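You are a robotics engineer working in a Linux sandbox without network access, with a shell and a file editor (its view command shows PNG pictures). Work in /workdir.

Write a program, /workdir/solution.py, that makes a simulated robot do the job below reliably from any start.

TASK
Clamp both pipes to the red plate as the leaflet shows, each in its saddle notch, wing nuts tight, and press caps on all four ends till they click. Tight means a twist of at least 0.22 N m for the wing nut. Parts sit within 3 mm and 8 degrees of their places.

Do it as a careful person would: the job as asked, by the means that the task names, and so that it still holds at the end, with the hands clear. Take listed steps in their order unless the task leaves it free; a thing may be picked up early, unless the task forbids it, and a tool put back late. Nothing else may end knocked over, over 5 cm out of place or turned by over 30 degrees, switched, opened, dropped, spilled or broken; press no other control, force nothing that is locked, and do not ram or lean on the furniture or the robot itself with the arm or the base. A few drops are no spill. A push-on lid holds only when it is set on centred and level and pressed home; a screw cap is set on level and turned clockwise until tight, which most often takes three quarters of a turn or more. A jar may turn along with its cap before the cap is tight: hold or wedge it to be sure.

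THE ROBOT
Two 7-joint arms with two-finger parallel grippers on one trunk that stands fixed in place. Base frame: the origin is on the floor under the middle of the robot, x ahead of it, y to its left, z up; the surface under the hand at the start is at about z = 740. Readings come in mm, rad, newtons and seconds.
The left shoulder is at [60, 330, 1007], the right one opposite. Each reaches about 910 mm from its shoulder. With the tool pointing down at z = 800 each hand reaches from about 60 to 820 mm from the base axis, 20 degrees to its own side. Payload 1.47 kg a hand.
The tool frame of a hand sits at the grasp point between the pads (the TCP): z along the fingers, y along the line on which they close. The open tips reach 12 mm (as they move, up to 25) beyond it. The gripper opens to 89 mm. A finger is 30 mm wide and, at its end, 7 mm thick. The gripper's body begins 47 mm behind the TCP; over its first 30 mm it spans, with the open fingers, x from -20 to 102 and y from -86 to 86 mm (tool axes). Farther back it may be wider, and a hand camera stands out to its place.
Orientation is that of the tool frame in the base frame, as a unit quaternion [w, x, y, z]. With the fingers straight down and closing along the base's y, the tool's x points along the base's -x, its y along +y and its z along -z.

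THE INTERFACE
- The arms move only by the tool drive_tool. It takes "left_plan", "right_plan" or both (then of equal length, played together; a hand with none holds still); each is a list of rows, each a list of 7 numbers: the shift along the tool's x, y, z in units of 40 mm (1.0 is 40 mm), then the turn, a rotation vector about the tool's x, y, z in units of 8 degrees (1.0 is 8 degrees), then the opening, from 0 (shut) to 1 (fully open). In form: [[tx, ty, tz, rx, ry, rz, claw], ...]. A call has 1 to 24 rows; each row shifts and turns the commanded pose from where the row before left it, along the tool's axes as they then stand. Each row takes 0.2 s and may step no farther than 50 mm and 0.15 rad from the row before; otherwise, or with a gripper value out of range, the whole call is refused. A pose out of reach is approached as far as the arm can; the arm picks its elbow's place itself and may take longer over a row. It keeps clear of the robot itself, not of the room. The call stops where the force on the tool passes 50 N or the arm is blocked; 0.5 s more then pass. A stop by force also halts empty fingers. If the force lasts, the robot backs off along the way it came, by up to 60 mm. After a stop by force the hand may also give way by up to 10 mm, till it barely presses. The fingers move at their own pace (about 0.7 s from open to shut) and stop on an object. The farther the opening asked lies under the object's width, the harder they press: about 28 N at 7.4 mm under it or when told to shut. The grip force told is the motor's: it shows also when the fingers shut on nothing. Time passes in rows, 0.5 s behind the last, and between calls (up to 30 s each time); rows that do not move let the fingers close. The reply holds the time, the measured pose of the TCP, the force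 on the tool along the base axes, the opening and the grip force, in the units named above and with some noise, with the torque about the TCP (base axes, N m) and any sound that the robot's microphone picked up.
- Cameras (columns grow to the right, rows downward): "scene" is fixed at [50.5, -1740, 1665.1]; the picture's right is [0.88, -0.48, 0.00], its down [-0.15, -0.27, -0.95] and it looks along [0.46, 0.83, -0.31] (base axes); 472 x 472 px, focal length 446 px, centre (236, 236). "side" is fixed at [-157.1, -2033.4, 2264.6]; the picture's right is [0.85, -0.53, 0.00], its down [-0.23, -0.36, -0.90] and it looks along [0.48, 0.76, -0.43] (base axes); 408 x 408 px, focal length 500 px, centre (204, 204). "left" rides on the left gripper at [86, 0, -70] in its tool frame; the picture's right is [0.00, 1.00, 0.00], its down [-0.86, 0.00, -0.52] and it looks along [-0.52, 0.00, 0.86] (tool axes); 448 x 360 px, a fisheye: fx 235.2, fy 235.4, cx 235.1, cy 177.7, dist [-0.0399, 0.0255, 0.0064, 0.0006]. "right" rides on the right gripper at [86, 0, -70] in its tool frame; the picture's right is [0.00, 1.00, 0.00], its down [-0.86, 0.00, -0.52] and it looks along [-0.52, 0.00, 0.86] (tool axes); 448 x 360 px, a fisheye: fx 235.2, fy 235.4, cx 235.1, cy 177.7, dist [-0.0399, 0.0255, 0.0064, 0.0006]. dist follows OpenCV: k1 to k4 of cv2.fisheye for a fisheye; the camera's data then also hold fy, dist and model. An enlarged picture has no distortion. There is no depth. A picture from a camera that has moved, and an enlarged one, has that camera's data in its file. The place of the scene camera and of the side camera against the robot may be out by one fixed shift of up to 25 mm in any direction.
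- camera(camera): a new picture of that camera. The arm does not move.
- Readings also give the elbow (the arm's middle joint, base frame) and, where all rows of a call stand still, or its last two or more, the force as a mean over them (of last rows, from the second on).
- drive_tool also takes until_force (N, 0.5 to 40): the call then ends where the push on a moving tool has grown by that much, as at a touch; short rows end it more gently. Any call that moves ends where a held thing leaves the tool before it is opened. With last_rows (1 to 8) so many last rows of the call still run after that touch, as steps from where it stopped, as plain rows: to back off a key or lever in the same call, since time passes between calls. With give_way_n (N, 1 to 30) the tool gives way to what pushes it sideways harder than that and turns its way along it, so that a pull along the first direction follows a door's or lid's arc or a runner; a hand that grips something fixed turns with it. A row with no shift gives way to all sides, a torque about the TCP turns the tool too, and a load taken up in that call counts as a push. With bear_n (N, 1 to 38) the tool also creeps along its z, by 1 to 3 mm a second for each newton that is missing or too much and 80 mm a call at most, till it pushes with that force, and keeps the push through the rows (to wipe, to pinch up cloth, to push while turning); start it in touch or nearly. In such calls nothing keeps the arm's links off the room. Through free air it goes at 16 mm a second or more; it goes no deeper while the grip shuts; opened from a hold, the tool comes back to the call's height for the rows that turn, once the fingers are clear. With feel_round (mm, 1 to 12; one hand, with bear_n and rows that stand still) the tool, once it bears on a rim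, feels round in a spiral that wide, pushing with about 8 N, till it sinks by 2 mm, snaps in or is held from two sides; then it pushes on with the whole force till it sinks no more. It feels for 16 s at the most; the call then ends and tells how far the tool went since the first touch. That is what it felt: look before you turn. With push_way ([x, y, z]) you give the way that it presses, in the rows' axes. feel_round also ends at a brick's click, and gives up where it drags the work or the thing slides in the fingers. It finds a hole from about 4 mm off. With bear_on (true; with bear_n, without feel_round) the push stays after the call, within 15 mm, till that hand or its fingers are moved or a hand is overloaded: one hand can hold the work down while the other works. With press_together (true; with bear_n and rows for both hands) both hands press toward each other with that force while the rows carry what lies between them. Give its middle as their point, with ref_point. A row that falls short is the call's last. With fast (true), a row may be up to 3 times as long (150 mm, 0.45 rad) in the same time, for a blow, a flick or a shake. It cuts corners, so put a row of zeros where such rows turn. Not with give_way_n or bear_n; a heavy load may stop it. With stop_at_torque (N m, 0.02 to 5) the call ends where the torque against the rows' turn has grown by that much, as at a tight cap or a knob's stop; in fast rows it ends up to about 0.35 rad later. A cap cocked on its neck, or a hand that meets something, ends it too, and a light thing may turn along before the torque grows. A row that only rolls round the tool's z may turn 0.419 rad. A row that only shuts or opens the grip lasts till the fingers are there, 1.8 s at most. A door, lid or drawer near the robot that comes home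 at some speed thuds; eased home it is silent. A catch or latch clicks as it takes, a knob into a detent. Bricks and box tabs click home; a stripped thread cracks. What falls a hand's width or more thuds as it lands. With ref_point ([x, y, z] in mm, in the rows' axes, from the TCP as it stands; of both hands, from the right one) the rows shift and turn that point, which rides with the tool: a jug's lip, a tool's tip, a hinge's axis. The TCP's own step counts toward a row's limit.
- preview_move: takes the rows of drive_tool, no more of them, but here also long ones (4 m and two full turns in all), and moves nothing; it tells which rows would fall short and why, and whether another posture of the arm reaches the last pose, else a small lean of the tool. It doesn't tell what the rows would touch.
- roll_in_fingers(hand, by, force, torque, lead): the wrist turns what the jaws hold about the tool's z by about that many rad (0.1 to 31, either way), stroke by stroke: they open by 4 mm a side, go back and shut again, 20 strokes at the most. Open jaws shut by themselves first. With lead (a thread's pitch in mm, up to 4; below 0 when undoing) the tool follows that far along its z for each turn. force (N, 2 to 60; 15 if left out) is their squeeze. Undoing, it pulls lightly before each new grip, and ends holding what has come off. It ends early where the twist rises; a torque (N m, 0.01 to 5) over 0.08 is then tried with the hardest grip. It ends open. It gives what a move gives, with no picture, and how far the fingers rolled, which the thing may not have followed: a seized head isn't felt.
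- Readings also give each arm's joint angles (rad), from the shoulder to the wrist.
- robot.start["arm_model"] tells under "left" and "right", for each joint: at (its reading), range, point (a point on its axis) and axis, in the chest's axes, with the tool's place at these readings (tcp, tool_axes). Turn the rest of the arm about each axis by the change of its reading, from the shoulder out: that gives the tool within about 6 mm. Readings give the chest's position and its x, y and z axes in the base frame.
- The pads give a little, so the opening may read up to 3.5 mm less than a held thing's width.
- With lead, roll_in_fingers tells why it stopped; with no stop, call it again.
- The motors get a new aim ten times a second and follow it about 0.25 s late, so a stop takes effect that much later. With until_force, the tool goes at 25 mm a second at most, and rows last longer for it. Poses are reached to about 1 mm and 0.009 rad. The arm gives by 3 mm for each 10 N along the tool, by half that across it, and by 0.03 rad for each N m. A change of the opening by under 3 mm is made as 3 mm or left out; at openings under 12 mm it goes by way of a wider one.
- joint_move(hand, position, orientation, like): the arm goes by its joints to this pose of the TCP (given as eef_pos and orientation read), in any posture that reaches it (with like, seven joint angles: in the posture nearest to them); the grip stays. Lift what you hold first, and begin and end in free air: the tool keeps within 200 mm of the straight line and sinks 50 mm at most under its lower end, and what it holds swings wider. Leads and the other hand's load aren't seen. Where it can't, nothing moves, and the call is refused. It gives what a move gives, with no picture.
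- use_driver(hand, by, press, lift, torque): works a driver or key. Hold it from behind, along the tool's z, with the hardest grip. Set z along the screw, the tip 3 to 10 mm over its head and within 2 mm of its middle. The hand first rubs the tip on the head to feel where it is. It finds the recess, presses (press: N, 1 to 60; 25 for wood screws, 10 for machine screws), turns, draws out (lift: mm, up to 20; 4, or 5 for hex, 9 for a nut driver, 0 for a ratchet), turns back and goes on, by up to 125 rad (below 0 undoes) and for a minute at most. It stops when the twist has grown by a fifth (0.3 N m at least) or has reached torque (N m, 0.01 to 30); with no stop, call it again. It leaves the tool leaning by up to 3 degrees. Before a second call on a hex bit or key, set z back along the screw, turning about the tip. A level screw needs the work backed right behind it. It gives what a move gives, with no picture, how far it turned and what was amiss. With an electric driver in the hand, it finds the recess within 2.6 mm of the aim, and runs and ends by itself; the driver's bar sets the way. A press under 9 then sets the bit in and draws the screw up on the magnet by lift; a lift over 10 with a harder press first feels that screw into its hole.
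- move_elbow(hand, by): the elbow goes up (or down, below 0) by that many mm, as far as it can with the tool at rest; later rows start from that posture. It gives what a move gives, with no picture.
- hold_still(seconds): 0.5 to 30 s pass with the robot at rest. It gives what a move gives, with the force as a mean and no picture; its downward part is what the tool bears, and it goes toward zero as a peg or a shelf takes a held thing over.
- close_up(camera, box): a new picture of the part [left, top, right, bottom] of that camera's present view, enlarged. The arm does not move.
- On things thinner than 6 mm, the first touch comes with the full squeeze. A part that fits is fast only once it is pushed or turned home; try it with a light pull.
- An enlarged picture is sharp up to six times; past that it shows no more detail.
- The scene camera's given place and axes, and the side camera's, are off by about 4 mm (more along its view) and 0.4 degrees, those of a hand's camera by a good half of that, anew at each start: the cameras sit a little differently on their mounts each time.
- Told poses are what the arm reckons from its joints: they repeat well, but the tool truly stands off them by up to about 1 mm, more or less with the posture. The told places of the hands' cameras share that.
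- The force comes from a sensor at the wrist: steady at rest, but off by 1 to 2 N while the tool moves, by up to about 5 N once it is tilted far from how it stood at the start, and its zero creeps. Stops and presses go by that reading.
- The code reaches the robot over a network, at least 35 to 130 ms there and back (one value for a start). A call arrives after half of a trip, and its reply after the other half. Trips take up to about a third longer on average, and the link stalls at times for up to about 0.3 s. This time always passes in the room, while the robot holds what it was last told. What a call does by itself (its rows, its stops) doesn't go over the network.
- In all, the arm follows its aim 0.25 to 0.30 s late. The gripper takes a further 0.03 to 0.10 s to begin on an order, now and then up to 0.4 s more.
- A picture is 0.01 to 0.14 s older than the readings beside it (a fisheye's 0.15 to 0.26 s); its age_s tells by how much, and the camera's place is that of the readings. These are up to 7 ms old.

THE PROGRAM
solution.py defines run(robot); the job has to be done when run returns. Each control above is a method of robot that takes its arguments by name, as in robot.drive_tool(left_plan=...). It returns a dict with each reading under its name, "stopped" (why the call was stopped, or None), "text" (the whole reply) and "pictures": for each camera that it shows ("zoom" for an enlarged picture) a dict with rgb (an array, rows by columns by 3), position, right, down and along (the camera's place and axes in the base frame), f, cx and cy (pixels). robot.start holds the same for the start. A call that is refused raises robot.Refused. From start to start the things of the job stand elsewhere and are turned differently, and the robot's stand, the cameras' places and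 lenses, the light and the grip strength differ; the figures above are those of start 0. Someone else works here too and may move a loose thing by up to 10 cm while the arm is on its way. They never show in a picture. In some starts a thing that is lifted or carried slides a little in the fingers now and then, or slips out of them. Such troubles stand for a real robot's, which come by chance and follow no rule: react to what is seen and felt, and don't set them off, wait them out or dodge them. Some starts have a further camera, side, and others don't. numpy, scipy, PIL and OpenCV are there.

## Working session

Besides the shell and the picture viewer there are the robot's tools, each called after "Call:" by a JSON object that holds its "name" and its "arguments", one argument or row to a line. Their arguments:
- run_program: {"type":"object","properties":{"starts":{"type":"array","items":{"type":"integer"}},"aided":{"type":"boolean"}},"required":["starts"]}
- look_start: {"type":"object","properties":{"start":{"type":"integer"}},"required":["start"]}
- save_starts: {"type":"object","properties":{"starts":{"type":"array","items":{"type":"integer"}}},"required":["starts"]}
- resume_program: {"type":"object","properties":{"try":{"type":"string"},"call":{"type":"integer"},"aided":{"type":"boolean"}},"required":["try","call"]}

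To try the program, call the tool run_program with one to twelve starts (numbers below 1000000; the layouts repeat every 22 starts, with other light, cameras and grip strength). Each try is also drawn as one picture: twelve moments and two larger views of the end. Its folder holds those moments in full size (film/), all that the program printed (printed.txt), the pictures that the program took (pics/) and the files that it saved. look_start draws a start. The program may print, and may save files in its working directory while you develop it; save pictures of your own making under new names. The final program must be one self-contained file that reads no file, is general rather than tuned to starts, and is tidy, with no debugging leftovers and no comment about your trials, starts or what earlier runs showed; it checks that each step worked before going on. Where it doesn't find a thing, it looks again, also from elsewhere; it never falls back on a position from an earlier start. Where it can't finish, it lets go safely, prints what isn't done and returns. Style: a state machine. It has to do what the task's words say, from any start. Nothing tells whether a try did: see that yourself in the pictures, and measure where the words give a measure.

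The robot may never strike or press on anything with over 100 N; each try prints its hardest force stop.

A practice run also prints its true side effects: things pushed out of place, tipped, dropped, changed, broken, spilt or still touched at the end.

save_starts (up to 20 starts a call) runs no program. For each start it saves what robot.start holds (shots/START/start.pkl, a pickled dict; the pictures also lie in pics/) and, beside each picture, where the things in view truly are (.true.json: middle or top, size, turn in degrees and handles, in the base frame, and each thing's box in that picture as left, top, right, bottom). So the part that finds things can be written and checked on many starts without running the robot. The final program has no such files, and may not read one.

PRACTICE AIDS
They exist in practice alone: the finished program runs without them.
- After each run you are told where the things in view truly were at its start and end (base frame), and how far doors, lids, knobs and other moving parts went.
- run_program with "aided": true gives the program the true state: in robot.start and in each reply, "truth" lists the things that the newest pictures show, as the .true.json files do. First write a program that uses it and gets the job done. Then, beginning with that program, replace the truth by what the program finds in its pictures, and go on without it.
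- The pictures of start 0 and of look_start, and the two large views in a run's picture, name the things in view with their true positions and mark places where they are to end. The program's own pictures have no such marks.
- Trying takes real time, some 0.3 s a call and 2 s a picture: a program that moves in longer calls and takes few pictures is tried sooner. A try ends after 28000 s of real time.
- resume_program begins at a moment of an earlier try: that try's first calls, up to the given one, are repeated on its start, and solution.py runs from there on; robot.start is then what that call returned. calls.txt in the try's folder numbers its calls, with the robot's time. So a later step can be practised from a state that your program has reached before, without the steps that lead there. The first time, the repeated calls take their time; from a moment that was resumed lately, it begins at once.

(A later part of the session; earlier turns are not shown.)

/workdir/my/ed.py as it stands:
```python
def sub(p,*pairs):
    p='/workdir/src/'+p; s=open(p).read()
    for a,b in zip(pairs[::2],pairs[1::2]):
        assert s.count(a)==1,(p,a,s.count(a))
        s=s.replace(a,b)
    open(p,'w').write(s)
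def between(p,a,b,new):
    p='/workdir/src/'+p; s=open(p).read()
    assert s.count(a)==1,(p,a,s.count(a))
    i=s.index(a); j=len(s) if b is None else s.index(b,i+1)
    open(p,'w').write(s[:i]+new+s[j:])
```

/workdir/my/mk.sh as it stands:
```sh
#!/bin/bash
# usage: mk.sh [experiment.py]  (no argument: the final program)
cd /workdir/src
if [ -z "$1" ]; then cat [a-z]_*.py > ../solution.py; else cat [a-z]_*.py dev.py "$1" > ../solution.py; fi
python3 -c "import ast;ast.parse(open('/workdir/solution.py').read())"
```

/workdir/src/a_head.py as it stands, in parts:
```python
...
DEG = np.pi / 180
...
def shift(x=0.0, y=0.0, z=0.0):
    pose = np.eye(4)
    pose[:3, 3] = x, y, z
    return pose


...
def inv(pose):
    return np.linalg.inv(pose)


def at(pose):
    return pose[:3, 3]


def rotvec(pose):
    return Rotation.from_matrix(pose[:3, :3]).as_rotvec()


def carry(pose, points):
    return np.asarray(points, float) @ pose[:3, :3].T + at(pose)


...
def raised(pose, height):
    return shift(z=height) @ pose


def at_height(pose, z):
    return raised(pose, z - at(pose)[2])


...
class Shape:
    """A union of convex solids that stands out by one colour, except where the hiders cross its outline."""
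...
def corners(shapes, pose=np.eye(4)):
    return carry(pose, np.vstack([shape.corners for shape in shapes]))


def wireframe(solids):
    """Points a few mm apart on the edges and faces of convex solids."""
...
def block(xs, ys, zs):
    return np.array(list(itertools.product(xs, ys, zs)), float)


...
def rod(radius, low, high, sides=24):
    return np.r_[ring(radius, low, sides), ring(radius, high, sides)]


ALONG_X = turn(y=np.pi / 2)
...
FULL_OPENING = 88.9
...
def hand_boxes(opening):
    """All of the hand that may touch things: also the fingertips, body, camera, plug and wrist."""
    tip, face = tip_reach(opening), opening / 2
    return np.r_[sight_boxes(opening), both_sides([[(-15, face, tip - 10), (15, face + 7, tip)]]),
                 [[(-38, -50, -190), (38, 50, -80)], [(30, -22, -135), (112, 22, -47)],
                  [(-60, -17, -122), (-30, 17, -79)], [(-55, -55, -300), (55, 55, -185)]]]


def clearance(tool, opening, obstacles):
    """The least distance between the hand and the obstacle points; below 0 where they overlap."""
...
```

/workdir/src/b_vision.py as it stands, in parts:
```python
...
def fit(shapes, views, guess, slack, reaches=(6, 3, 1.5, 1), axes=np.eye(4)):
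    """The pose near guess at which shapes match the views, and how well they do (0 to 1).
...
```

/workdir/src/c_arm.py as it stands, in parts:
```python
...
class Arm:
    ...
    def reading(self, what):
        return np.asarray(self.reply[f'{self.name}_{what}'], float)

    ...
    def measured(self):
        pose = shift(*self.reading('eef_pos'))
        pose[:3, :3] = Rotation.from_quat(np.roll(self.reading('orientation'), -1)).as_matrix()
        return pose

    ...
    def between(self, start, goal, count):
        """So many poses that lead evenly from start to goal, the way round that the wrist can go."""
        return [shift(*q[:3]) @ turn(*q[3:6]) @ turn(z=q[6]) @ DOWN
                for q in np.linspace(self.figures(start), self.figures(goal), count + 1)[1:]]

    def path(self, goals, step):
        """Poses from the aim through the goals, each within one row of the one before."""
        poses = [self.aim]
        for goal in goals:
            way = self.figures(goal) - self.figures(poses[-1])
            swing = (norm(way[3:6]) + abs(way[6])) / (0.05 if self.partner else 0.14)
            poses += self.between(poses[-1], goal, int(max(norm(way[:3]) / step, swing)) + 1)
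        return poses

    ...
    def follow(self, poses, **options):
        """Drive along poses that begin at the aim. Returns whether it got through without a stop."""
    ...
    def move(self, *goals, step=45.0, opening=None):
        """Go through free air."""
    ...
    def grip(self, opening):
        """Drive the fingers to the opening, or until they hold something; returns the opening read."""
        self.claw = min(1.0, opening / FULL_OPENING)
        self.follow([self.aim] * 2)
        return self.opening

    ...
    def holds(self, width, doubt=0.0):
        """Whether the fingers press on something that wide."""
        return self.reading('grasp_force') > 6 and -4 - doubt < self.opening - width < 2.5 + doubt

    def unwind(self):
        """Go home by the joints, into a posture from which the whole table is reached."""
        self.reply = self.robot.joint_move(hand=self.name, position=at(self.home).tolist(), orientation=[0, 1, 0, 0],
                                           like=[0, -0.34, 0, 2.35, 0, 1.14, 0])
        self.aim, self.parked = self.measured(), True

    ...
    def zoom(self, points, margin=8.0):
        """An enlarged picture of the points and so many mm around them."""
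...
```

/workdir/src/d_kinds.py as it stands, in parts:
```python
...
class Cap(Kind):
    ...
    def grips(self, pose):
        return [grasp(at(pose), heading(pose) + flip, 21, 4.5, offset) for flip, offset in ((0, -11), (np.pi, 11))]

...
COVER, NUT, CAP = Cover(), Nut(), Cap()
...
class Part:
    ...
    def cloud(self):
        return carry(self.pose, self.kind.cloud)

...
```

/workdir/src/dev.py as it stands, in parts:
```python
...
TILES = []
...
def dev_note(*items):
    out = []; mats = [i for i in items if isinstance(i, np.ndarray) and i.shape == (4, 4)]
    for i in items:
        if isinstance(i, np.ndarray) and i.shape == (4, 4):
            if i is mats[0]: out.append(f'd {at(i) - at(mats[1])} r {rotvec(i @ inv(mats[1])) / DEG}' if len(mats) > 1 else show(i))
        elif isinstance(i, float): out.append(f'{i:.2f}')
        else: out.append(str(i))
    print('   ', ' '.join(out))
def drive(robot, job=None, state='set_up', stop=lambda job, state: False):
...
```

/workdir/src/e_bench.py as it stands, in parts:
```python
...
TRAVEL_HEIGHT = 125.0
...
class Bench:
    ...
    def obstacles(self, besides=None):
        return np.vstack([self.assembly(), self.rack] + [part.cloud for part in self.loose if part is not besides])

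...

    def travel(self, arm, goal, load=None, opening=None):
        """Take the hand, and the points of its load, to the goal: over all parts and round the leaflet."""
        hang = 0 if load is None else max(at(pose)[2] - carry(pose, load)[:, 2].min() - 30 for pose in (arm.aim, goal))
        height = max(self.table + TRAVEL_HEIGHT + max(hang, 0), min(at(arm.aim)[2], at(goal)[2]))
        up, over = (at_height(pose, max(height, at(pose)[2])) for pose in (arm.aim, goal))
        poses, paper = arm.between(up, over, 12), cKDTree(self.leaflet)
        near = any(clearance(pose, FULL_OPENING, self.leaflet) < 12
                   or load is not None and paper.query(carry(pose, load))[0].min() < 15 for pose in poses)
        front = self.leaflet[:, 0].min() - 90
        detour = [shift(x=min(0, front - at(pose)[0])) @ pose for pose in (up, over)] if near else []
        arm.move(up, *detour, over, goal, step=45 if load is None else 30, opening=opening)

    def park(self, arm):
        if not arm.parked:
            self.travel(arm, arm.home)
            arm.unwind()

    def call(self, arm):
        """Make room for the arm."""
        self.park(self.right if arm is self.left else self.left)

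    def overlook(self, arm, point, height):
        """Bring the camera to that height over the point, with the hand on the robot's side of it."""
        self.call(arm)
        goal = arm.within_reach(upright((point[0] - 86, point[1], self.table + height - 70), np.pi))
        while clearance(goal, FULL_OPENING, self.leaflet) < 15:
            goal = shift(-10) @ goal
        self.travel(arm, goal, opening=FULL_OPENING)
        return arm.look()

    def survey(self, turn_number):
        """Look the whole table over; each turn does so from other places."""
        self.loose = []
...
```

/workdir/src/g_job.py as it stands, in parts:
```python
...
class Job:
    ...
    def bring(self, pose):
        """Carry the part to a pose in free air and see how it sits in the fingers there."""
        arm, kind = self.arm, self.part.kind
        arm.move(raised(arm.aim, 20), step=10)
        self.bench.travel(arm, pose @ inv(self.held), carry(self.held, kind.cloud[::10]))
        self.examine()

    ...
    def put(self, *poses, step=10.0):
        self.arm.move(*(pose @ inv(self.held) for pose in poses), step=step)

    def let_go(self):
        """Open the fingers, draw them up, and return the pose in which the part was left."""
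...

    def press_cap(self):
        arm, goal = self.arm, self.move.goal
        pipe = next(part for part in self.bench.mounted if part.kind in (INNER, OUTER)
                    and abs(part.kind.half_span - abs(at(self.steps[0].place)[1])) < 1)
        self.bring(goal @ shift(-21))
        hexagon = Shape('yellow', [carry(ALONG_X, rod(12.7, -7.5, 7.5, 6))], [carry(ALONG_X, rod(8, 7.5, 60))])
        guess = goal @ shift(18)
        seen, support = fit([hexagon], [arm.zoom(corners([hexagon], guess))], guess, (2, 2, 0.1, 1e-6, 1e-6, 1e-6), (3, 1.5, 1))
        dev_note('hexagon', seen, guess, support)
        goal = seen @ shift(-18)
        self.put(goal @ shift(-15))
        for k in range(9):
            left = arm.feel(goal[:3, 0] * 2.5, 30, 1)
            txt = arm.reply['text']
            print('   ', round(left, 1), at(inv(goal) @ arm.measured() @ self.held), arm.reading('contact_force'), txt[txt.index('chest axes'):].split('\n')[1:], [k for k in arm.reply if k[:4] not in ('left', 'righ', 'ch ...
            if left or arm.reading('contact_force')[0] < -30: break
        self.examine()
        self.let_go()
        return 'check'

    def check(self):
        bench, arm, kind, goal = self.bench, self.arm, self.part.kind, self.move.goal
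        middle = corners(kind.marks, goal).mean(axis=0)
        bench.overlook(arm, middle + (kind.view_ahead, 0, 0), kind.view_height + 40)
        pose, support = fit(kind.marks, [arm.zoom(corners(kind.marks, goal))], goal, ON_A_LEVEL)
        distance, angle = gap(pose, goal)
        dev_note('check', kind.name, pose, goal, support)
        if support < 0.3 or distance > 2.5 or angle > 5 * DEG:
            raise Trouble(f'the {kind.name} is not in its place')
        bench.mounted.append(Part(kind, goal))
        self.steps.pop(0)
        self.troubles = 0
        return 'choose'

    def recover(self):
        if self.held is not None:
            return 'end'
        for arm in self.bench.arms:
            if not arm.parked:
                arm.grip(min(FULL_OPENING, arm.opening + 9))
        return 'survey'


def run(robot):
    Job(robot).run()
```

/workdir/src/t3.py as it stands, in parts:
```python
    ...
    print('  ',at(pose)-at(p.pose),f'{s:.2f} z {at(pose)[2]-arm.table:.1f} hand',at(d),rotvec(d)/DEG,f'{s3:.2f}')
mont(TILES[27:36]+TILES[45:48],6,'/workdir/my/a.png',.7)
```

```bash
cd /workdir/src; python3 - <<'E'
import sys; sys.path.insert(0,'/workdir/my')
from ed import *
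between('e_bench.py',"    def travel(self, arm, goal","    def park(self, arm):",'''    def travel(self, arm, goal, load=None, opening=None):
        """Take the hand, and the points of its load, to the goal: over all parts and round the leaflet."""
        hang = 0 if load is None else max(at(pose)[2] - carry(pose, load)[:, 2].min() - 30 for pose in (arm.aim, goal))
        height = max(self.table + TRAVEL_HEIGHT + max(hang, 0), min(at(arm.aim)[2], at(goal)[2]))
        up, over = (at_height(pose, max(height, at(pose)[2])) for pose in (arm.aim, goal))
        poses, paper = arm.between(up, over, 12), cKDTree(self.leaflet)
        near = any(clearance(pose, FULL_OPENING, self.leaflet) < 12
                   or load is not None and paper.query(carry(pose, load))[0].min() < 15 for pose in poses)
        front = self.leaflet[:, 0].min() - 90
        way = [up] + [shift(x=min(0, front - at(pose)[0])) @ pose for pose in (up, over) if near] + [over]
        if load is None:
            arm.move(*way, goal, opening=opening)
        else:
            poses = arm.path(way, 20, up)
            points = np.r_[load, wireframe([block(*box.T) for box in hand_boxes(arm.opening)])]
            heights = ndimage.maximum_filter1d(self.least_heights(poses, points), 3)
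            heights[-1] = max(heights[-1], at(goal)[2])
            arm.move(*map(at_height, poses, heights), goal, step=22)

    def least_heights(self, poses, points):
        """How low each tool pose may lie for the points to clear everything; a load kept low cannot fall far."""
        def cells(points):
            return tuple(np.clip((points[:, :2] + (0, 1000)) / 4, 0, 499).astype(int).T)

        things = self.obstacles()
        unboxed = [part.cloud[:, 2].max() for part in self.loose if part.kind is not CAP]
        tops = np.full((500, 500), min(max(unboxed, default=self.table), self.table + 25))
        np.maximum.at(tops, cells(things), things[:, 2])
        tops = ndimage.maximum_filter(tops, 9) + 10
        return np.array([at(pose)[2] + (tops[cells(carry(pose, points))] - carry(pose, points)[:, 2]).max() for pose in poses])

''')
sub('c_arm.py','''    def path(self, goals, step):
        """Poses from the aim through the goals, each within one row of the one before."""
        poses = [self.aim]''','''    def path(self, goals, step, start=None):
        """Poses from the aim, or another start, through the goals, each within one row of the one before."""
        poses = [self.aim if start is None else start]''')
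sub('d_kinds.py',"21, 4.5, offset) for flip, offset in ((0, -11), (np.pi, 11))]","21, 5.5, offset) for flip, offset in ((0, -9.5), (np.pi, 9.5))]")
between('g_job.py',"    def press_cap(self):","    def check(self):",'''    def press_cap(self):
        arm, goal = self.arm, self.move.goal
        self.bring(goal @ shift(-21))
        hexagon = Shape('yellow', [carry(ALONG_X, rod(12.7, -7.5, 7.5, 6))], [carry(ALONG_X, rod(8, 7.5, 60))])
        guess = goal @ shift(18)
        seen, support = fit([hexagon], [arm.zoom(corners([hexagon], guess))], guess, (2, 2, 0.1, 1e-6, 1e-6, 1e-6), (3, 1.5, 1))
        dev_note('hexagon', seen, guess, support)
        goal = seen @ shift(-18)
        self.put(goal @ shift(-14, 0, -0.4))
        way = [float(v) for v in arm.aim[:3, :3].T @ goal[:3, 0]]
        def rep(label):
            txt = arm.reply['text']
            print('     ', label, at(inv(goal) @ arm.measured() @ self.held), rotvec(inv(goal) @ arm.measured() @ self.held) / DEG, arm.reading('contact_force'), arm.opening, round(arm.reply['t'], 1),
                  txt[txt.index('chest axes'):].split('\\n')[1:], arm.reply['stopped'], [k for k in arm.reply if k[:4] not in ('left', 'righ', 'ches', 'stop', 'text', 't', 'pict')])
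        rep('start')
        n = len(self.steps)
        for f, options in {4: [(f, {}) for f in (6, 12, 18, 25, 32, 38)], 3: [(38, {'feel_round': 2})], 2: [(10, {'feel_round': 2}), (25, {}), (38, {})], 1: [(38, {})]}[n]:
            arm.follow([arm.aim] * 6, bear_n=f, push_way=way, **options)
            arm.aim = arm.measured()
            rep(f)
        TILES.append(np.ascontiguousarray(arm.zoom(corners(CAP.marks, arm.aim @ self.held)).rgb[:, :, ::-1]))
        self.let_go()
        return 'check'

''')
between('g_job.py',"    def recover(self):","def run(robot):",'''    def recover(self):
        if self.held is not None and self.arm.holds(self.width):
            return 'end'
        self.held = None
        for arm in self.bench.arms:
            arm.partner = None
        for arm in self.bench.arms:
            if not arm.parked:
                arm.grip(min(FULL_OPENING, arm.opening + 9))
                arm.follow(arm.path([at_height(arm.aim, max(at(arm.aim)[2], self.bench.table + 180))], 30))
                arm.aim = arm.measured()
                arm.unwind()
        return 'survey'


''')
sub('g_job.py',"        arm.move(raised(arm.aim, 20), step=10)\n","        arm.move(raised(arm.aim, 12), step=10)\n")
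E
cat > x5.py <<'E'
@guarded
def run(robot):
    drive(robot, stop=lambda job, state: job.troubles >= 3)
E
bash /workdir/my/mk.sh x5.py
```

```text
(no output)
```

Call:
{"name": "run_program", "arguments": {
  "starts": [0,1,2,3,4,5,6,7]
}}

```text
start 0: the program ran to its end; ended at 1121 s after 677 calls; force stops 0; side effects: cp cap2 is still touched; cp cap3 is still touched; picture: runs/024_start0/film.png
truly, at the start (base frame, mm): 
truly, at the end (base frame, mm): clamp half middle [560.0, -85.0, 777.0], turned 89.0 degrees; clamp half middle [560.0, 85.0, 777.0], turned 89.0 degrees; short pipe middle [554.0, 0.0, 784.0], turned -91.0 degrees; long pipe middle [574.0, -1.0, 784.0], turned -91.0 degrees; clamp half middle [560.0, -85.0, 791.0], turned 89.0 degrees; clamp half middle [560.0, 85.0, 791.0], turned -91.0 degrees; cover plate middle [560.0, 85.0, 800.0], turned 89.0 degrees; cover plate middle [561.0, -86.0, 800.0], turned 89.0 degrees; wing nut middle [560.0, -85.0, 812.0], turned -79.0 degrees; wing nut middle [560.0, 85.0, 812.0], turned -141.0 degrees; pipe cap middle [473.0, 107.0, 784.0], turned -91.0 degrees; pipe cap middle [471.0, 65.0, 783.0], turned -91.0 degrees; pipe cap middle [470.0, -64.0, 783.0], turned -91.0 degrees; pipe cap middle [447.0, -65.0, 784.0], turned -90.0 degrees; parts board middle [418.0, -299.0, 748.0], turned -94.0 degrees; tags carton middle [440.0, 760.0, 780.0], turned 174.0 degrees
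4.5] 20.3 964.1 [] None []
      38 [ 3.84  0.09 -1.14] [-1.14  2.41  0.32] [-38.4 -14.4  15.2] 20.6 965.7 [] None []
    short 21.02
    check cap d [0.93 1.55 0.3 ] r [ 0.    0.   -1.57] 0.87
[588 t129] take cap [ 417. -323.  759.] [('r', 1, 14, 1.6)] > press_cap [471.  66. 784.]
[593 t132] press_cap 
    held cap d [0.56 0.01 0.47] r [-0. -0.  0.] 0.72
    hexagon d [-0.36  0.21  0.02] r [-0. -0. -0.] 1.00
      start [-14.04  -0.72  -0.15] [ 0.    0.23 -0.02] [-0.4  0.5 -0.5] 20.3 994.5 [] None []
      38 [ 3.62 -0.34 -1.81] [-1.71 10.56 -0.37] [-2.8  0.7  0. ] 20.3 998.8 ['heard: snap', 'stopped in row 5 (right hand): it sank and bears again, or is held from two sides; the commanded pose is now the measured one'] stopped in row 5 (right hand): it sank and bears again, or is held from two sides; the commanded pose is now the measured one ['the right tool went since the first touch', 'heard']
    check cap d [-0.96  0.38 -0.23] r [-0.   0.  -0.6] 0.86
[610 t137] take cap [ 414. -367.  759.] [('r', 1, 14, 2.3)] > press_cap [471. -64. 784.]
[615 t140] press_cap 
    held cap d [0.46 0.02 0.39] r [-0. -0.  0.] 0.68
    held cap d [-0.46  0.    1.64] r [-0.01  2.44  0.01] 0.68
    hexagon d [-1.57  0.43  0.01] r [-0. -0. -0.] 1.00
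      start [-13.67  -0.94  -0.11] [-0.   -0.15 -0.04] [-0.3  0.6 -0.2] 20.3 1023.1 [] None []
      10 [-1.15 -0.57 -1.19] [-5.05  2.5  -0.27] [-1.1  0.8 -0.5] 20.3 1040.6 ['heard: snap', 'stopped in row 5 (right hand): it sank and bears again, or is held from two sides; the commanded pose is now the measured one'] stopped in row 5 (right hand): it sank and bears again, or is held from two sides; the commanded pose is now the measured one ['the right tool went since the first touch', 'heard']
      25 [-0.89 -0.36 -1.98] [-5.62  4.22 -0.03] [-24.8  -4.   10.8] 20.3 1042.2 [] None []
      38 [ 2.99 -0.84 -3.42] [-6.08  4.8  -0.02] [-37.2  -6.4  15.1] 20.3 1043.9 [] None []
    short 17.29
    check cap d [-2.45  0.8  -0.44] r [-0.    0.   -0.49] 0.86
check: the cap is not in its place
[632 t145] recover 
[635 t145] survey 
[661 t147] take cap [ 411. -411.  759.] [('r', 1, 14, 0.0)] > press_cap [471. -64. 784.]
[666 t150] press_cap 
    short 3.17
    held cap d [0.02 0.57 0.01] r [-0. -0.  0.] 0.18
    held cap d [-2.32 -0.05 -5.78] r [0.   4.33 0.15] 0.50
    hexagon d [-1.47  0.39  0.01] r [-0. -0. -0.] 0.69
    short 4.17
    short 3.68
press_cap: the right arm fell short by 4 mm
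[677 t153] recover 
STOP 677 end steps left 2

start 1: the program ran to its end; ended at 991 s after 623 calls; force stops 0; side effects: cp cap2 is still touched; cp cap3 is still touched; picture: runs/024_start1/film.png
truly, at the start (base frame, mm): 
truly, at the end (base frame, mm): clamp half middle [510.0, -134.0, 777.0], turned -90.0 degrees; clamp half middle [510.0, 36.0, 777.0], turned 90.0 degrees; short pipe middle [504.0, -49.0, 784.0], turned -90.0 degrees; long pipe middle [524.0, -49.0, 784.0], turned -90.0 degrees; clamp half middle [511.0, -134.0, 791.0], turned -90.0 degrees; clamp half middle [510.0, 36.0, 791.0], turned 90.0 degrees; cover plate middle [510.0, 35.0, 800.0], turned 89.0 degrees; cover plate middle [511.0, -134.0, 800.0], turned 90.0 degrees; wing nut middle [510.0, -135.0, 812.0], turned 94.0 degrees; wing nut middle [510.0, 35.0, 812.0], turned -152.0 degrees; pipe cap middle [421.0, 56.0, 784.0], turned -90.0 degrees; pipe cap middle [421.0, 16.0, 783.0], turned -90.0 degrees; pipe cap middle [419.0, -114.0, 783.0], turned -91.0 degrees; pipe cap middle [396.0, -114.0, 783.0], turned -90.0 degrees; parts board middle [506.0, -382.0, 748.0], turned -67.0 degrees; tags carton middle [390.0, 710.0, 780.0], turned 174.0 degrees
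  -5.    5. ] 20.3 829.5 [] None []
      25 [ 2.25 -0.13 -2.51] [-0.69  1.54  0.57] [-21.2  -4.5   4.4] 20.3 831.0 ['heard: snap'] None ['heard']
      32 [ 3.02 -0.46 -2.65] [-1.03  1.89  0.58] [-32.6  -8.1   8.4] 20.3 832.6 [] None []
      38 [ 3.09 -0.45 -2.68] [-1.26  2.24  0.58] [-38.6 -10.4  10.7] 20.3 834.1 [] None []
    short 21.59
    check cap d [-1.27  0.69 -0.2 ] r [-0.    0.   -0.11] 0.83
[536 t124] take cap [ 517. -407.  758.] [('r', 1, 14, 1.8)] > press_cap [422.  16. 782.]
[541 t127] press_cap 
    held cap d [0.29 0.04 0.26] r [-0. -0.  0.] 0.62
    held cap d [-1.76  0.01  2.24] r [ 0.01  0.46 -0.11] 0.74
    hexagon d [-0.38  0.46  0.01] r [-0. -0. -0.] 1.00
      start [-13.63  -0.13   0.61] [ 0.01  0.11 -0.26] [ 0.4 -0.3 -0.6] 20.3 862.0 [] None []
      38 [ 2.03 -0.29 -3.23] [-3.77  8.73 -0.25] [-4.2 -0.9 -0.3] 20.3 873.3 ['heard: snap', 'stopped in row 5 (right hand): it sank and bears again, or is held from two sides; the commanded pose is now the measured one'] stopped in row 5 (right hand): it sank and bears again, or is held from two sides; the commanded pose is now the measured one ['the right tool went since the first touch', 'heard']
    check cap d [-1.13  0.95 -0.1 ] r [ 0.    0.   -0.45] 0.86
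[558 t133] take cap [ 534. -447.  758.] [('r', 1, 14, 2.1)] > press_cap [ 422. -114.  782.]
[563 t136] press_cap 
    held cap d [0.09 0.04 0.09] r [-0.  0.  0.] 0.57
    held cap d [-2.    0.02  2.28] r [-0.    2.42 -0.08] 0.66
    hexagon d [-1.58  0.68  0.05] r [-0. -0. -0.] 0.99
      start [-13.15   0.2    0.05] [-0.23 -0.13  0.06] [-0.2 -0.5 -0.6] 20.3 897.7 [] None []
      10 [-1.58 -0.81 -1.29] [-1.37  2.05  0.31] [-4.9  2.4  3. ] 20.3 915.7 [] None ['the right tool went since the first touch']
      25 [ 2.18 -0.95 -3.48] [-2.74  3.2   0.23] [-21.    1.5   7.3] 20.3 917.2 [] None []
      38 [ 2.37 -1.01 -3.65] [-3.2   4.01  0.35] [-38.2   0.6  14.6] 20.3 918.8 [] None []
    short 18.33
    check cap d [-3.36  0.79 -0.36] r [-0.    0.    0.41] 0.83
check: the cap is not in its place
[580 t141] recover 
[583 t141] survey 
[609 t143] take cap [ 552. -487.  758.] [('r', 1, 14, 1.5)] > press_cap [ 422. -114.  782.]
[614 t146] press_cap 
    held cap d [-1.75 -0.24 -1.5 ] r [ 0. -0. -0.] 0.10
    held cap d [-2.47  0.06 -6.18] r [-0.01  2.74  0.05] 0.48
    hexagon d [-1.8   0.51  0.06] r [-0. -0. -0.] 0.84
    short 4.51
    short 3.96
press_cap: the right arm fell short by 4 mm
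[623 t149] recover 
STOP 623 end steps left 2

start 2: the program ran to its end; ended at 538 s after 312 calls; force stops 0; side effects: none; picture: runs/024_start2/film.png
truly, at the start (base frame, mm): 
truly, at the end (base frame, mm): clamp half middle [511.0, -185.0, 777.0], turned -91.0 degrees; clamp half middle [510.0, -15.0, 777.0], turned 90.0 degrees; short pipe middle [504.0, -100.0, 784.0], turned -90.0 degrees; long pipe middle [524.0, -100.0, 784.0], turned -90.0 degrees; clamp half middle [510.0, -185.0, 791.0], turned -90.0 degrees; clamp half middle [511.0, -15.0, 791.0], turned 90.0 degrees; cover plate middle [426.0, -232.0, 758.0], turned -17.0 degrees; cover plate middle [509.0, -15.0, 800.0], turned -90.0 degrees; wing nut middle [342.0, -171.0, 747.0], turned 1.0 degrees; wing nut middle [382.0, -108.0, 747.0], turned -6.0 degrees; pipe cap middle [397.0, -326.0, 758.0], turned -107.0 degrees; pipe cap middle [385.0, -368.0, 758.0], turned -107.0 degrees; pipe cap middle [372.0, -410.0, 758.0], turned -107.0 degrees; pipe cap middle [359.0, -452.0, 758.0], turned -107.0 degrees; parts board middle [393.0, -343.0, 748.0], turned -107.0 degrees; tags carton middle [390.0, 660.0, 780.0], turned 174.0 degrees
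1.00
[99 t27] take lower saddle [489. 419. 742.] [('l', 0, 14, 0.0)] > slip_on [ 511. -185.  770.]
[104 t30] slip_on 
    held lower saddle d [0.04 0.04 0.07] r [ 0.  0. -0.] 0.99
    enter 0.00 [-0.3 -0.2 -0.2]
    seat -3.00 [-1.4  0.2  5. ]
    check lower saddle d [ 0.58 -0.88  0.2 ] r [-0.    0.   -0.12] 1.00
    short 3.99
[124 t33] take inner pipe [ 614. -322.  751.] [('r', 0, 14, 0.4)] > lay_pipe [ 440. -100.  783.]
[129 t36] lay_pipe 
    held inner pipe d [0.09 0.63 0.11] r [-0. -0. -0.] 0.69
    held inner pipe d [-0.46  0.29  0.35] r [-0.22  0.19 -0.37] 0.76
    seat 1.4 F [-2.57 -0.26  0.14] T [-0.01, -0.11, -0.09] w 15.9 g 28.1 p [475.5 -32.9 803.3]
    check inner pipe d [-0.68  1.65  0.98] r [-0.   -0.   -0.65] 1.00
[147 t40] take outer pipe [503. 234. 752.] [('l', 0, 14, 0.0), ('r', 9, 14, 5.4)] > lay_pipe [ 440. -100.  784.]
[156 t43] lay_pipe 
    held outer pipe d [-0. -0.  0.] r [ 0. -0. -0.] 0.00
    held outer pipe d [-0. -0.  0.] r [ 0. -0. -0.] 0.00
    seat 1.4 F [-0.79 -0.49 -0.73] T [0.15, -0.31, 0.13] w 15.9 g 28.2 p [549.2   5.3 804.1]
    check outer pipe d [-0.94 -0.67  0.06] r [0.   0.   0.22] 0.57
[176 t47] take upper saddle [376. 104. 741.] [('l', 0, 14, 0.0)] > slip_on [510. -15. 785.]
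[181 t50] slip_on 
    held upper saddle d [ 0.05 -0.05  0.05] r [ 0.  0. -0.] 1.00
    enter 0.00 [ 0.2 -0.5  0. ]
    seat -3.00 [-1.9  0.6  6.6]
    check upper saddle d [ 0.57 -0.67  0.1 ] r [ 0.    0.   -0.04] 1.00
[200 t53] take upper saddle [387. 182. 741.] [('r', 3, 14, 0.4)] > slip_on [ 510. -185.  784.]
[205 t56] slip_on 
    held upper saddle d [0.44 0.1  0.47] r [ 0.  0. -0.] 0.99
    enter 0.00 [-0.5  0.3 -0.4]
    seat 1.09 [-0.7  0.2  1.2]
    check upper saddle d [0.18 0.16 0.28] r [-0.   -0.    0.25] 0.84
[224 t60] take cover plate [ 413. -278.  757.] [('r', 4, 14, 0.0)] > set_down [362. -12. 741.]
[229 t63] set_down 
    held cover plate d [0.34 0.02 0.32] r [ 0. -0. -0.] 0.98
    left 2.45
[242 t65] take cover plate [363. -13. 742.] [('l', 0, 14, 0.0)] > slip_on [510. -15. 798.]
[247 t68] slip_on 
    held cover plate d [ 0.52 -0.08  0.5 ] r [ 0. -0. -0.] 0.96
    enter 0.00 [-0.1 -0.4 -0.6]
    seat 1.20 [-0.1  0.   0.9]
    check cover plate d [0.07 0.13 2.09] r [0.   0.   0.31] 0.71
choose: no grip on the cover plate was found
[264 t71] recover 
[267 t71] survey 
choose: no grip on the cover plate was found
[289 t72] recover 
[292 t72] survey 
inspect: the cover plate is not where it was
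STOP 312 recover steps left 7

start 3: the program ran to its end; ended at 302 s after 179 calls; force stops 0; side effects: none; picture: runs/024_start3/film.png
truly, at the start (base frame, mm): 
truly, at the end (base frame, mm): 
[0 t0] set_up 
[41 t14] survey 
    variants 0.92 0.72
[64 t16] take wing nut [366. -91. 750.] [('l', 6, 14, 0.0)] > set_down [397.  -9. 745.]
[70 t19] set_down 
    held wing nut d [ 0.56 -0.03  0.63] r [-0.  0.  0.] 1.00
    left -0.01
[84 t21] take lower saddle [392.  94. 741.] [('l', 3, 14, 0.0)] > slip_on [509.  86. 770.]
[89 t24] slip_on 
    held lower saddle d [ 0.1  -0.06  0.12] r [ 0.  0. -0.] 1.00
    enter 0.00 [ 0.2  0.  -0.1]
    seat 0.49 [0.2 0.1 0.5]
    check lower saddle d [-0.51 -0.28 -0.01] r [0.   0.   0.11] 0.81
[105 t27] take lower saddle [417. 485. 741.] [('l', 3, 14, 0.0)] > slip_on [509. -84. 770.]
[110 t30] slip_on 
    held lower saddle d [0.14 0.04 0.16] r [ 0.  0. -0.] 1.00
    enter 0.00 [-0.2  0.1 -0.3]
    seat -3.00 [-2.7  3.1  7.3]
    check lower saddle d [ 0.54 -0.85 -0.3 ] r [ 0.    0.   -0.22] 1.00
[128 t33] take inner pipe [ 627. -241.  750.] [('r', 0, 14, 1.0)] > lay_pipe [439.   1. 783.]
[133 t36] lay_pipe 
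lay_pipe: the right arm was stopped: stopped in row 13 (right hand): the held thing left the tool; the commanded pose is now the measured one
[136 t36] recover 
[139 t36] survey 
choose: no inner pipe was found
[158 t36] recover 
[161 t36] survey 
choose: no inner pipe was found
STOP 179 recover steps left 12

start 4: the program ran to its end; ended at 1085 s after 670 calls; force stops 0; side effects: cp cap2 is still touched; cp cap3 is still touched; picture: runs/024_start4/film.png
truly, at the start (base frame, mm): 
truly, at the end (base frame, mm): clamp half middle [611.0, -135.0, 777.0], turned -91.0 degrees; clamp half middle [611.0, 35.0, 777.0], turned -90.0 degrees; short pipe middle [604.0, -50.0, 784.0], turned -90.0 degrees; long pipe middle [624.0, -50.0, 784.0], turned -91.0 degrees; clamp half middle [611.0, -135.0, 791.0], turned -90.0 degrees; clamp half middle [611.0, 35.0, 791.0], turned 90.0 degrees; cover plate middle [610.0, 35.0, 800.0], turned -90.0 degrees; cover plate middle [610.0, -135.0, 800.0], turned -90.0 degrees; wing nut middle [610.0, -135.0, 812.0], turned 88.0 degrees; wing nut middle [610.0, 35.0, 812.0], turned -139.0 degrees; pipe cap middle [520.0, 56.0, 783.0], turned -91.0 degrees; pipe cap middle [519.0, 15.0, 783.0], turned -90.0 degrees; pipe cap middle [521.0, -116.0, 783.0], turned -86.0 degrees; pipe cap middle [498.0, -116.0, 785.0], turned -90.0 degrees; parts board middle [506.0, -338.0, 748.0], turned -94.0 degrees; tags carton middle [490.0, 710.0, 780.0], turned 174.0 degrees
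0.57  0.18] [-7.8 -2.6  3.4] 20.3 933.4 [] None []
      18 [-0.13  1.08 -0.14] [-0.46  1.26  0.3 ] [-17.1  -5.5   7.7] 20.3 935.0 [] None []
      25 [ 4.69  1.18 -1.67] [-0.69  1.49  0.18] [-23.6  -7.9   8.8] 20.3 936.7 [] None []
      32 [ 4.83  1.2  -1.74] [-1.14  1.95  0.07] [-33.1 -11.7  13. ] 20.3 938.3 [] None []
      38 [ 4.92  1.18 -1.79] [-1.26  2.29  0.18] [-38.4 -12.6  15.1] 20.3 939.9 [] None []
    short 18.92
    check cap d [-1.56  0.32 -0.45] r [-0.    0.   -0.47] 0.82
[585 t134] take cap [ 504. -365.  759.] [('r', 1, 14, 1.0)] > press_cap [521.  15. 783.]
[590 t137] press_cap 
    held cap d [0.17 0.09 0.16] r [-0. -0.  0.] 0.75
    hexagon d [-0.3  -0.53  0.05] r [-0. -0. -0.] 0.99
      start [-13.28   0.7   -0.44] [-0.   -0.11 -0.05] [-0.2 -0.1 -0.1] 20.3 967.9 [] None []
      38 [ 4.2   0.42 -1.31] [-1.83  8.15 -0.16] [-2.4 -0.4  0.3] 20.3 971.5 ['stopped in row 5 (right hand): it sank and bears again, or is held from two sides; the commanded pose is now the measured one'] stopped in row 5 (right hand): it sank and bears again, or is held from two sides; the commanded pose is now the measured one ['the right tool went since the first touch']
    check cap d [-1.99 -0.32 -0.57] r [ 0.    0.   -0.42] 0.83
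[607 t142] take cap [ 501. -408.  759.] [('r', 1, 14, 2.2)] > press_cap [ 521. -115.  783.]
[612 t145] press_cap 
    held cap d [0.02 0.05 0.03] r [ 0. -0.  0.] 0.67
    held cap d [-1.96  0.01  1.95] r [-0.    0.28 -0.02] 0.73
    hexagon d [-0.49 -0.8   0.05] r [-0. -0.  0.] 0.99
      start [-13.6    0.84  -0.21] [ 0.23 -0.17  0.09] [-0.3  0.  -0.1] 20.3 995.1 [] None []
      10 [-2.    1.21 -0.91] [0.11 0.63 0.2 ] [-5.7 -2.6 -2.9] 20.3 1013.0 [] None ['the right tool went since the first touch']
      25 [ 2.77  0.82 -2.45] [-0.69  1.78  0.32] [-23.6  -5.1   4. ] 20.3 1014.6 [] None []
      38 [ 2.87  0.78 -2.54] [-1.03  2.58  0.32] [-38.7  -7.8  10.8] 20.3 1016.2 [] None []
    short 18.84
    check cap d [-2.74 -0.46 -0.29] r [-0.    0.   -0.66] 0.82
check: the cap is not in its place
[628 t150] recover 
[631 t150] survey 
[657 t152] take cap [ 498. -453.  759.] [('r', 1, 14, 0.2)] > press_cap [ 521. -115.  783.]
[662 t155] press_cap 
    held cap d [-2.17  0.16 -1.85] r [-0.  0. -0.] 0.16
    held cap d [-5.45  0.2  -2.8 ] r [-0.01 -0.8   0.06] 0.52
    hexagon d [-0.42 -0.81  0.07] r [-0. -0. -0.] 0.85
    short 7.71
    short 6.59
press_cap: the right arm fell short by 7 mm
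[670 t158] recover 
STOP 670 end steps left 2

start 5: the program ran to its end; ended at 673 s after 396 calls; force stops 0; side effects: cp cover1 is still touched; picture: runs/024_start5/film.png
truly, at the start (base frame, mm): 
truly, at the end (base frame, mm): clamp half middle [560.0, -35.0, 777.0], turned -91.0 degrees; clamp half middle [561.0, 135.0, 777.0], turned 90.0 degrees; short pipe middle [554.0, 50.0, 784.0], turned -91.0 degrees; long pipe middle [574.0, 50.0, 784.0], turned -90.0 degrees; clamp half middle [561.0, -35.0, 791.0], turned -90.0 degrees; clamp half middle [560.0, 135.0, 791.0], turned 90.0 degrees; cover plate middle [561.0, 135.0, 800.0], turned 90.0 degrees; cover plate middle [560.0, 135.0, 805.0], turned -90.0 degrees; wing nut middle [407.0, 0.0, 750.0], turned 92.0 degrees; wing nut middle [392.0, -78.0, 747.0], turned -91.0 degrees; pipe cap middle [461.0, -245.0, 758.0], turned -101.0 degrees; pipe cap middle [452.0, -288.0, 758.0], turned -101.0 degrees; pipe cap middle [444.0, -331.0, 758.0], turned -101.0 degrees; pipe cap middle [436.0, -374.0, 758.0], turned -101.0 degrees; leaflet middle [866.0, 66.0, 873.0], turned -89.0 degrees; parts board middle [458.0, -262.0, 748.0], turned -101.0 degrees
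d [-1.12 -0.17  0.5 ] r [ 0.77 -1.25 -0.39] 0.69
    seat -4.0 F [-4.99 -0.97  3.36] T [-0.01, -0.15, -0.13] w 16.0 g 21.5 p [525.8 116.4 801.1]
    check inner pipe d [-0.55  1.48  0.64] r [-0.   -0.   -1.03] 0.94
[168 t46] take outer pipe [557. 379. 751.] [('l', 0, 14, 1.0)] > slide [537. 338. 751.]
take: the outer pipe has been moved
[170 t47] recover 
[173 t47] survey 
[197 t48] take outer pipe [557. 379. 752.] [('l', 0, 14, 1.0)] > slide [537. 339. 752.]
[202 t51] slide 
[211 t52] take outer pipe [537. 339. 751.] [('l', 0, 14, 0.1), ('r', 11, 14, 10.3)] > lay_pipe [491.  50. 784.]
take: the outer pipe has been moved
[213 t53] recover 
[216 t53] survey 
[241 t54] take outer pipe [537. 339. 752.] [('l', 0, 14, 0.1), ('r', 11, 14, 10.3)] > lay_pipe [491.  50. 784.]
[251 t57] lay_pipe 
    held outer pipe d [0. 0. 0.] r [ 0. -0. -0.] 0.00
    held outer pipe d [0. 0. 0.] r [ 0. -0. -0.] 0.00
    seat -0.5 F [-0.65  0.1  -0.45] T [0.03, -0.2, 0.05] w 16.0 g 22.2 p [599.8 155.4 801.8]
    check outer pipe d [-0.97 -0.16 -0.59] r [-0.    0.   -0.14] 0.51
[271 t61] take upper saddle [439. 268. 742.] [('l', 0, 14, 0.0)] > slip_on [562. 135. 785.]
[276 t64] slip_on 
    held upper saddle d [-0.04 -0.05 -0.01] r [ 0.  0. -0.] 0.97
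    enter 0.00 [ 0.2  0.2 -0.6]
    seat 0.96 [-0.1  0.5  0.5]
    check upper saddle d [-0.12 -0.17  0.15] r [ 0.   -0.    0.02] 0.80
[291 t67] take upper saddle [465. 386. 742.] [('l', 3, 14, 0.0)] > slip_on [562. -35. 785.]
[296 t70] slip_on 
    held upper saddle d [0.47 0.11 0.49] r [-0.  0.  0.] 1.00
    enter 0.00 [ 0.1  0.1 -0.6]
    seat -3.00 [-2.9  2.8  4.8]
    check upper saddle d [ 0.68 -0.19 -0.14] r [-0.    0.   -0.26] 0.85
[312 t73] take cover plate [ 482. -149.  758.] [('l', 0, 14, 1.3)] > slip_on [562. 135. 798.]
[317 t76] slip_on 
    held cover plate d [ 0.21 -0.03  0.18] r [-0. -0.  0.] 0.98
    enter 0.00 [ 0.   0.2 -1. ]
    seat -3.00 [-1.7  1.5  6. ]
    check cover plate d [ 1.42 -0.12  2.12] r [ 0.    0.   -0.16] 0.68
check: the cover plate is not in its place
[329 t78] recover 
[332 t78] survey 
inspect: the cover plate is not where it was
[353 t78] recover 
[356 t78] survey 
    short 3.29
[383 t79] take cover plate [ 473. -196.  758.] [('l', 4, 14, 2.2)] > slip_on [562. 135. 798.]
[388 t82] slip_on 
    held cover plate d [ 0.73 -0.    0.72] r [ 0. -0. -0.] 0.95
    enter 0.00 [ 0.1  0.  -1.1]
    seat 5.46 [ 0.2  0.  -0.1]
slip_on: the cover plate sticks 5 mm above its seat
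STOP 396 recover steps left 8

start 6: the program ran to its end; ended at 827 s after 501 calls; force stops 0; side effects: none; picture: runs/024_start6/film.png
truly, at the start (base frame, mm): 
truly, at the end (base frame, mm): clamp half middle [560.0, -64.0, 777.0], turned 90.0 degrees; clamp half middle [561.0, -234.0, 777.0], turned -90.0 degrees; short pipe middle [554.0, -149.0, 784.0], turned -90.0 degrees; long pipe middle [574.0, -149.0, 784.0], turned -90.0 degrees; clamp half middle [561.0, -234.0, 792.0], turned -90.0 degrees; clamp half middle [561.0, -64.0, 791.0], turned -90.0 degrees; cover plate middle [560.0, -64.0, 800.0], turned 90.0 degrees; cover plate middle [561.0, -234.0, 801.0], turned 90.0 degrees; wing nut middle [560.0, -65.0, 812.0], turned 94.0 degrees; wing nut middle [537.0, -46.0, 800.0], turned -142.0 degrees; pipe cap middle [433.0, -429.0, 758.0], turned -85.0 degrees; pipe cap middle [437.0, -473.0, 758.0], turned -85.0 degrees; pipe cap middle [441.0, -516.0, 758.0], turned -85.0 degrees; pipe cap middle [445.0, -560.0, 758.0], turned -85.0 degrees; tags carton middle [440.0, 610.0, 780.0], turned 174.0 degrees; parts board middle [435.0, -447.0, 748.0], turned -85.0 degrees
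ddle d [-0.13  0.1  -0.11] r [-0.  0.  0.] 1.00
    enter 0.00 [-0.1  0.1  0.1]
    seat -3.00 [-3.  -0.8  6.1]
    check upper saddle d [ 0.86  0.72 -0.19] r [-0.    0.    0.18] 0.99
[238 t64] take cover plate [ 425. -330.  757.] [('r', 0, 14, 0.0)] > slip_on [561. -63. 797.]
[243 t67] slip_on 
    held cover plate d [ 1.24 -0.08  1.25] r [ 0. -0. -0.] 0.95
    enter 0.00 [-0.1  0.2 -0.7]
    seat 2.03 [-0.2  0.1  0.1]
    check cover plate d [0.52 0.14 1.6 ] r [0.   0.   0.06] 0.64
[258 t70] take cover plate [ 430. -378.  757.] [('r', 0, 14, 0.0)] > slip_on [ 561. -234.  797.]
[263 t73] slip_on 
    held cover plate d [-0.18 -0.14 -0.21] r [ 0. -0.  0.] 0.98
    enter 0.00 [ 0.   0.1 -0.6]
    seat 1.09 [0.2 0.2 0.6]
    check cover plate d [1.34 0.45 1.81] r [0.   0.   0.18] 0.70
    variants 0.98 0.81
[280 t77] take wing nut [384. -52. 749.] [('l', 6, 14, 0.0)] > set_down [428.  18. 745.]
[285 t80] set_down 
    held wing nut d [1.94 0.21 2.16] r [ 0. -0. -0.] 0.17
    held wing nut d [ 1.53 -0.05  3.23] r [ 0.09 14.98 -0.02] 0.30
    left 6.16
[298 t83] take wing nut [439.  18. 739.] [('r', 1, 14, 0.0)] > start_nut [561. -63. 815.]
[303 t86] start_nut 
    held wing nut d [-0.34 -0.12 -0.3 ] r [ 0. -0.  0.] 1.00
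    nut touch 3.54
    height 6.70
    height 5.67
    short 4.34
    short 4.78
    short 3.94
    strokes 11 0.20
[386 t98] tighten 
    0.26 4.00
    0.23 4.40
    0.38 4.40
    0.43 4.40
    0.43 4.40
    0.49 4.40
    check wing nut d [-1.31  4.87  0.04] r [-0.   -0.    1.84] 0.97
check: the wing nut is not in its place
[397 t99] recover 
[400 t99] survey 
    variants 0.99 0.64
[424 t101] take wing nut [451.  68. 749.] [('r', 6, 14, 0.0)] > set_down [428.  18. 745.]
[429 t104] set_down 
    held wing nut d [ 0.21 -0.01  0.24] r [ 0.  0. -0.] 0.99
    left 0.00
[444 t106] take wing nut [426.  18. 739.] [('r', 1, 14, 0.0)] > start_nut [561. -63. 815.]
[449 t109] start_nut 
    held wing nut d [-0.23  0.12 -0.19] r [-0.  0.  0.] 0.68
    held wing nut d [ 5.54 -0.28 -0.72] r [  0.2  -14.16   0.06] 0.50
    nut touch 10.34
    press []
    short 8.28
    height 0.04
    strokes 1 0.04
[465 t112] tighten 
    0.04 0.00
    0.04 0.00
    0.05 0.00
    0.03 0.00
    0.06 0.00
    0.11 0.00
    0.13 0.00
    0.08 0.00
    0.07 0.00
    0.07 0.00
    0.03 0.00
    0.04 0.00
tighten: the wing nut does not get tight
[477 t112] recover 
[480 t112] survey 
    variants 0.43 0.43
choose: no grip on the wing nut was found
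STOP 501 recover steps left 6

start 7: the program ran to its end; ended at 495 s after 281 calls; force stops 0; side effects: none; picture: runs/024_start7/film.png
truly, at the start (base frame, mm): 
truly, at the end (base frame, mm): clamp half middle [560.0, 35.0, 777.0], turned 90.0 degrees; clamp half middle [560.0, -135.0, 777.0], turned -90.0 degrees; short pipe middle [554.0, -50.0, 784.0], turned -90.0 degrees; long pipe middle [574.0, -50.0, 784.0], turned -90.0 degrees; clamp half middle [561.0, -135.0, 791.0], turned -90.0 degrees; clamp half middle [560.0, 35.0, 791.0], turned 90.0 degrees; cover plate middle [480.0, -150.0, 758.0], turned -6.0 degrees; cover plate middle [474.0, -198.0, 758.0], turned -6.0 degrees; wing nut middle [471.0, -44.0, 747.0], turned 65.0 degrees; wing nut middle [381.0, -268.0, 747.0], turned -147.0 degrees; pipe cap middle [469.0, -248.0, 758.0], turned -96.0 degrees; pipe cap middle [464.0, -291.0, 758.0], turned -96.0 degrees; pipe cap middle [459.0, -335.0, 758.0], turned -96.0 degrees; pipe cap middle [454.0, -379.0, 758.0], turned -96.0 degrees; parts board middle [467.0, -266.0, 748.0], turned -96.0 degrees; leaflet middle [875.0, -109.0, 873.0], turned -87.0 degrees
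[0 t0] set_up 
    short 3.08
[42 t14] survey 
[65 t15] take lower saddle [432. 316. 741.] [('l', 3, 14, 0.0)] > slip_on [560.  35. 770.]
take: the lower saddle has been moved
[67 t16] recover 
[70 t16] survey 
[95 t17] take lower saddle [492. 373. 741.] [('l', 3, 14, 0.4)] > slip_on [560.  35. 770.]
[100 t20] slip_on 
    held lower saddle d [-0.01 -0.06  0.02] r [-0.  0.  0.] 1.00
    enter 0.00 [-0.1  0.3  0. ]
    seat -3.00 [-3.2  0.9  7.6]
    check lower saddle d [ 0.59 -0.66 -0.03] r [-0.   0.   0.2] 1.00
[116 t23] take lower saddle [418. 465. 741.] [('l', 3, 14, 0.0)] > slip_on [ 560. -135.  770.]
[121 t26] slip_on 
    held lower saddle d [0.01 0.09 0.02] r [ 0.  0. -0.] 0.99
    enter 0.00 [-0.1  0.5  0. ]
    seat -3.00 [0.  0.3 4.4]
    check lower saddle d [-0.1  -0.41  0.12] r [-0.    0.    0.07] 0.99
[139 t29] take inner pipe [ 590. -306.  750.] [('r', 0, 14, 0.0)] > lay_pipe [490. -51. 783.]
[144 t32] lay_pipe 
    held inner pipe d [0.05 0.35 0.05] r [-0. -0. -0.] 0.62
    held inner pipe d [-0.04 -0.08 -0.02] r [-0.11  0.23 -0.22] 0.57
    seat 1.0 F [-1.18  0.89 -0.37] T [-0.11, -0.29, 0.01] w 15.9 g 27.7 p [525.2  14.7 802.3]
    check inner pipe d [-0.73  0.26  0.75] r [-0.   -0.   -0.35] 0.93
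[162 t36] take outer pipe [545. 233. 751.] [('l', 0, 14, 0.2), ('r', 7, 14, 7.8)] > lay_pipe [490. -50. 784.]
[173 t39] lay_pipe 
    held outer pipe d [0.31 0.29 0.62] r [-0. -0. -0.] 0.81
    seat -0.3 F [-1.36 -0.09  0.15] T [-0.07, 0.08, -0.2] w 15.9 g 27.7 p [598.1  55.7 802. ]
    check outer pipe d [-0.69  0.02  0.7 ] r [ 0.   -0.   -0.05] 0.76
[193 t42] take upper saddle [443. 148. 741.] [('l', 0, 14, 0.0)] > slip_on [560.  35. 784.]
[198 t45] slip_on 
    held upper saddle d [-0.39 -0.04 -0.38] r [-0.  0.  0.] 1.00
    enter 0.00 [0.1 0.2 0.3]
    seat -3.00 [-2.3  1.7  6.6]
    check upper saddle d [ 0.27 -0.22  0.14] r [0.   0.   0.12] 0.87
[215 t48] take upper saddle [411. 231. 740.] [('r', 3, 14, 2.0)] > slip_on [ 561. -136.  783.]
[220 t51] slip_on 
    held upper saddle d [0.19 0.14 0.21] r [ 0.  0. -0.] 1.00
    enter 0.00 [-1.   0.9  0.1]
    seat 1.52 [-1.5  0.8  1. ]
    check upper saddle d [0.6  0.17 0.03] r [-0.    0.    0.01] 1.00
inspect: the cover plate is not where it was
[234 t53] recover 
[237 t53] survey 
inspect: the cover plate is not where it was
[257 t53] recover 
[260 t53] survey 
inspect: the cover plate is not where it was
STOP 281 recover steps left 8
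```

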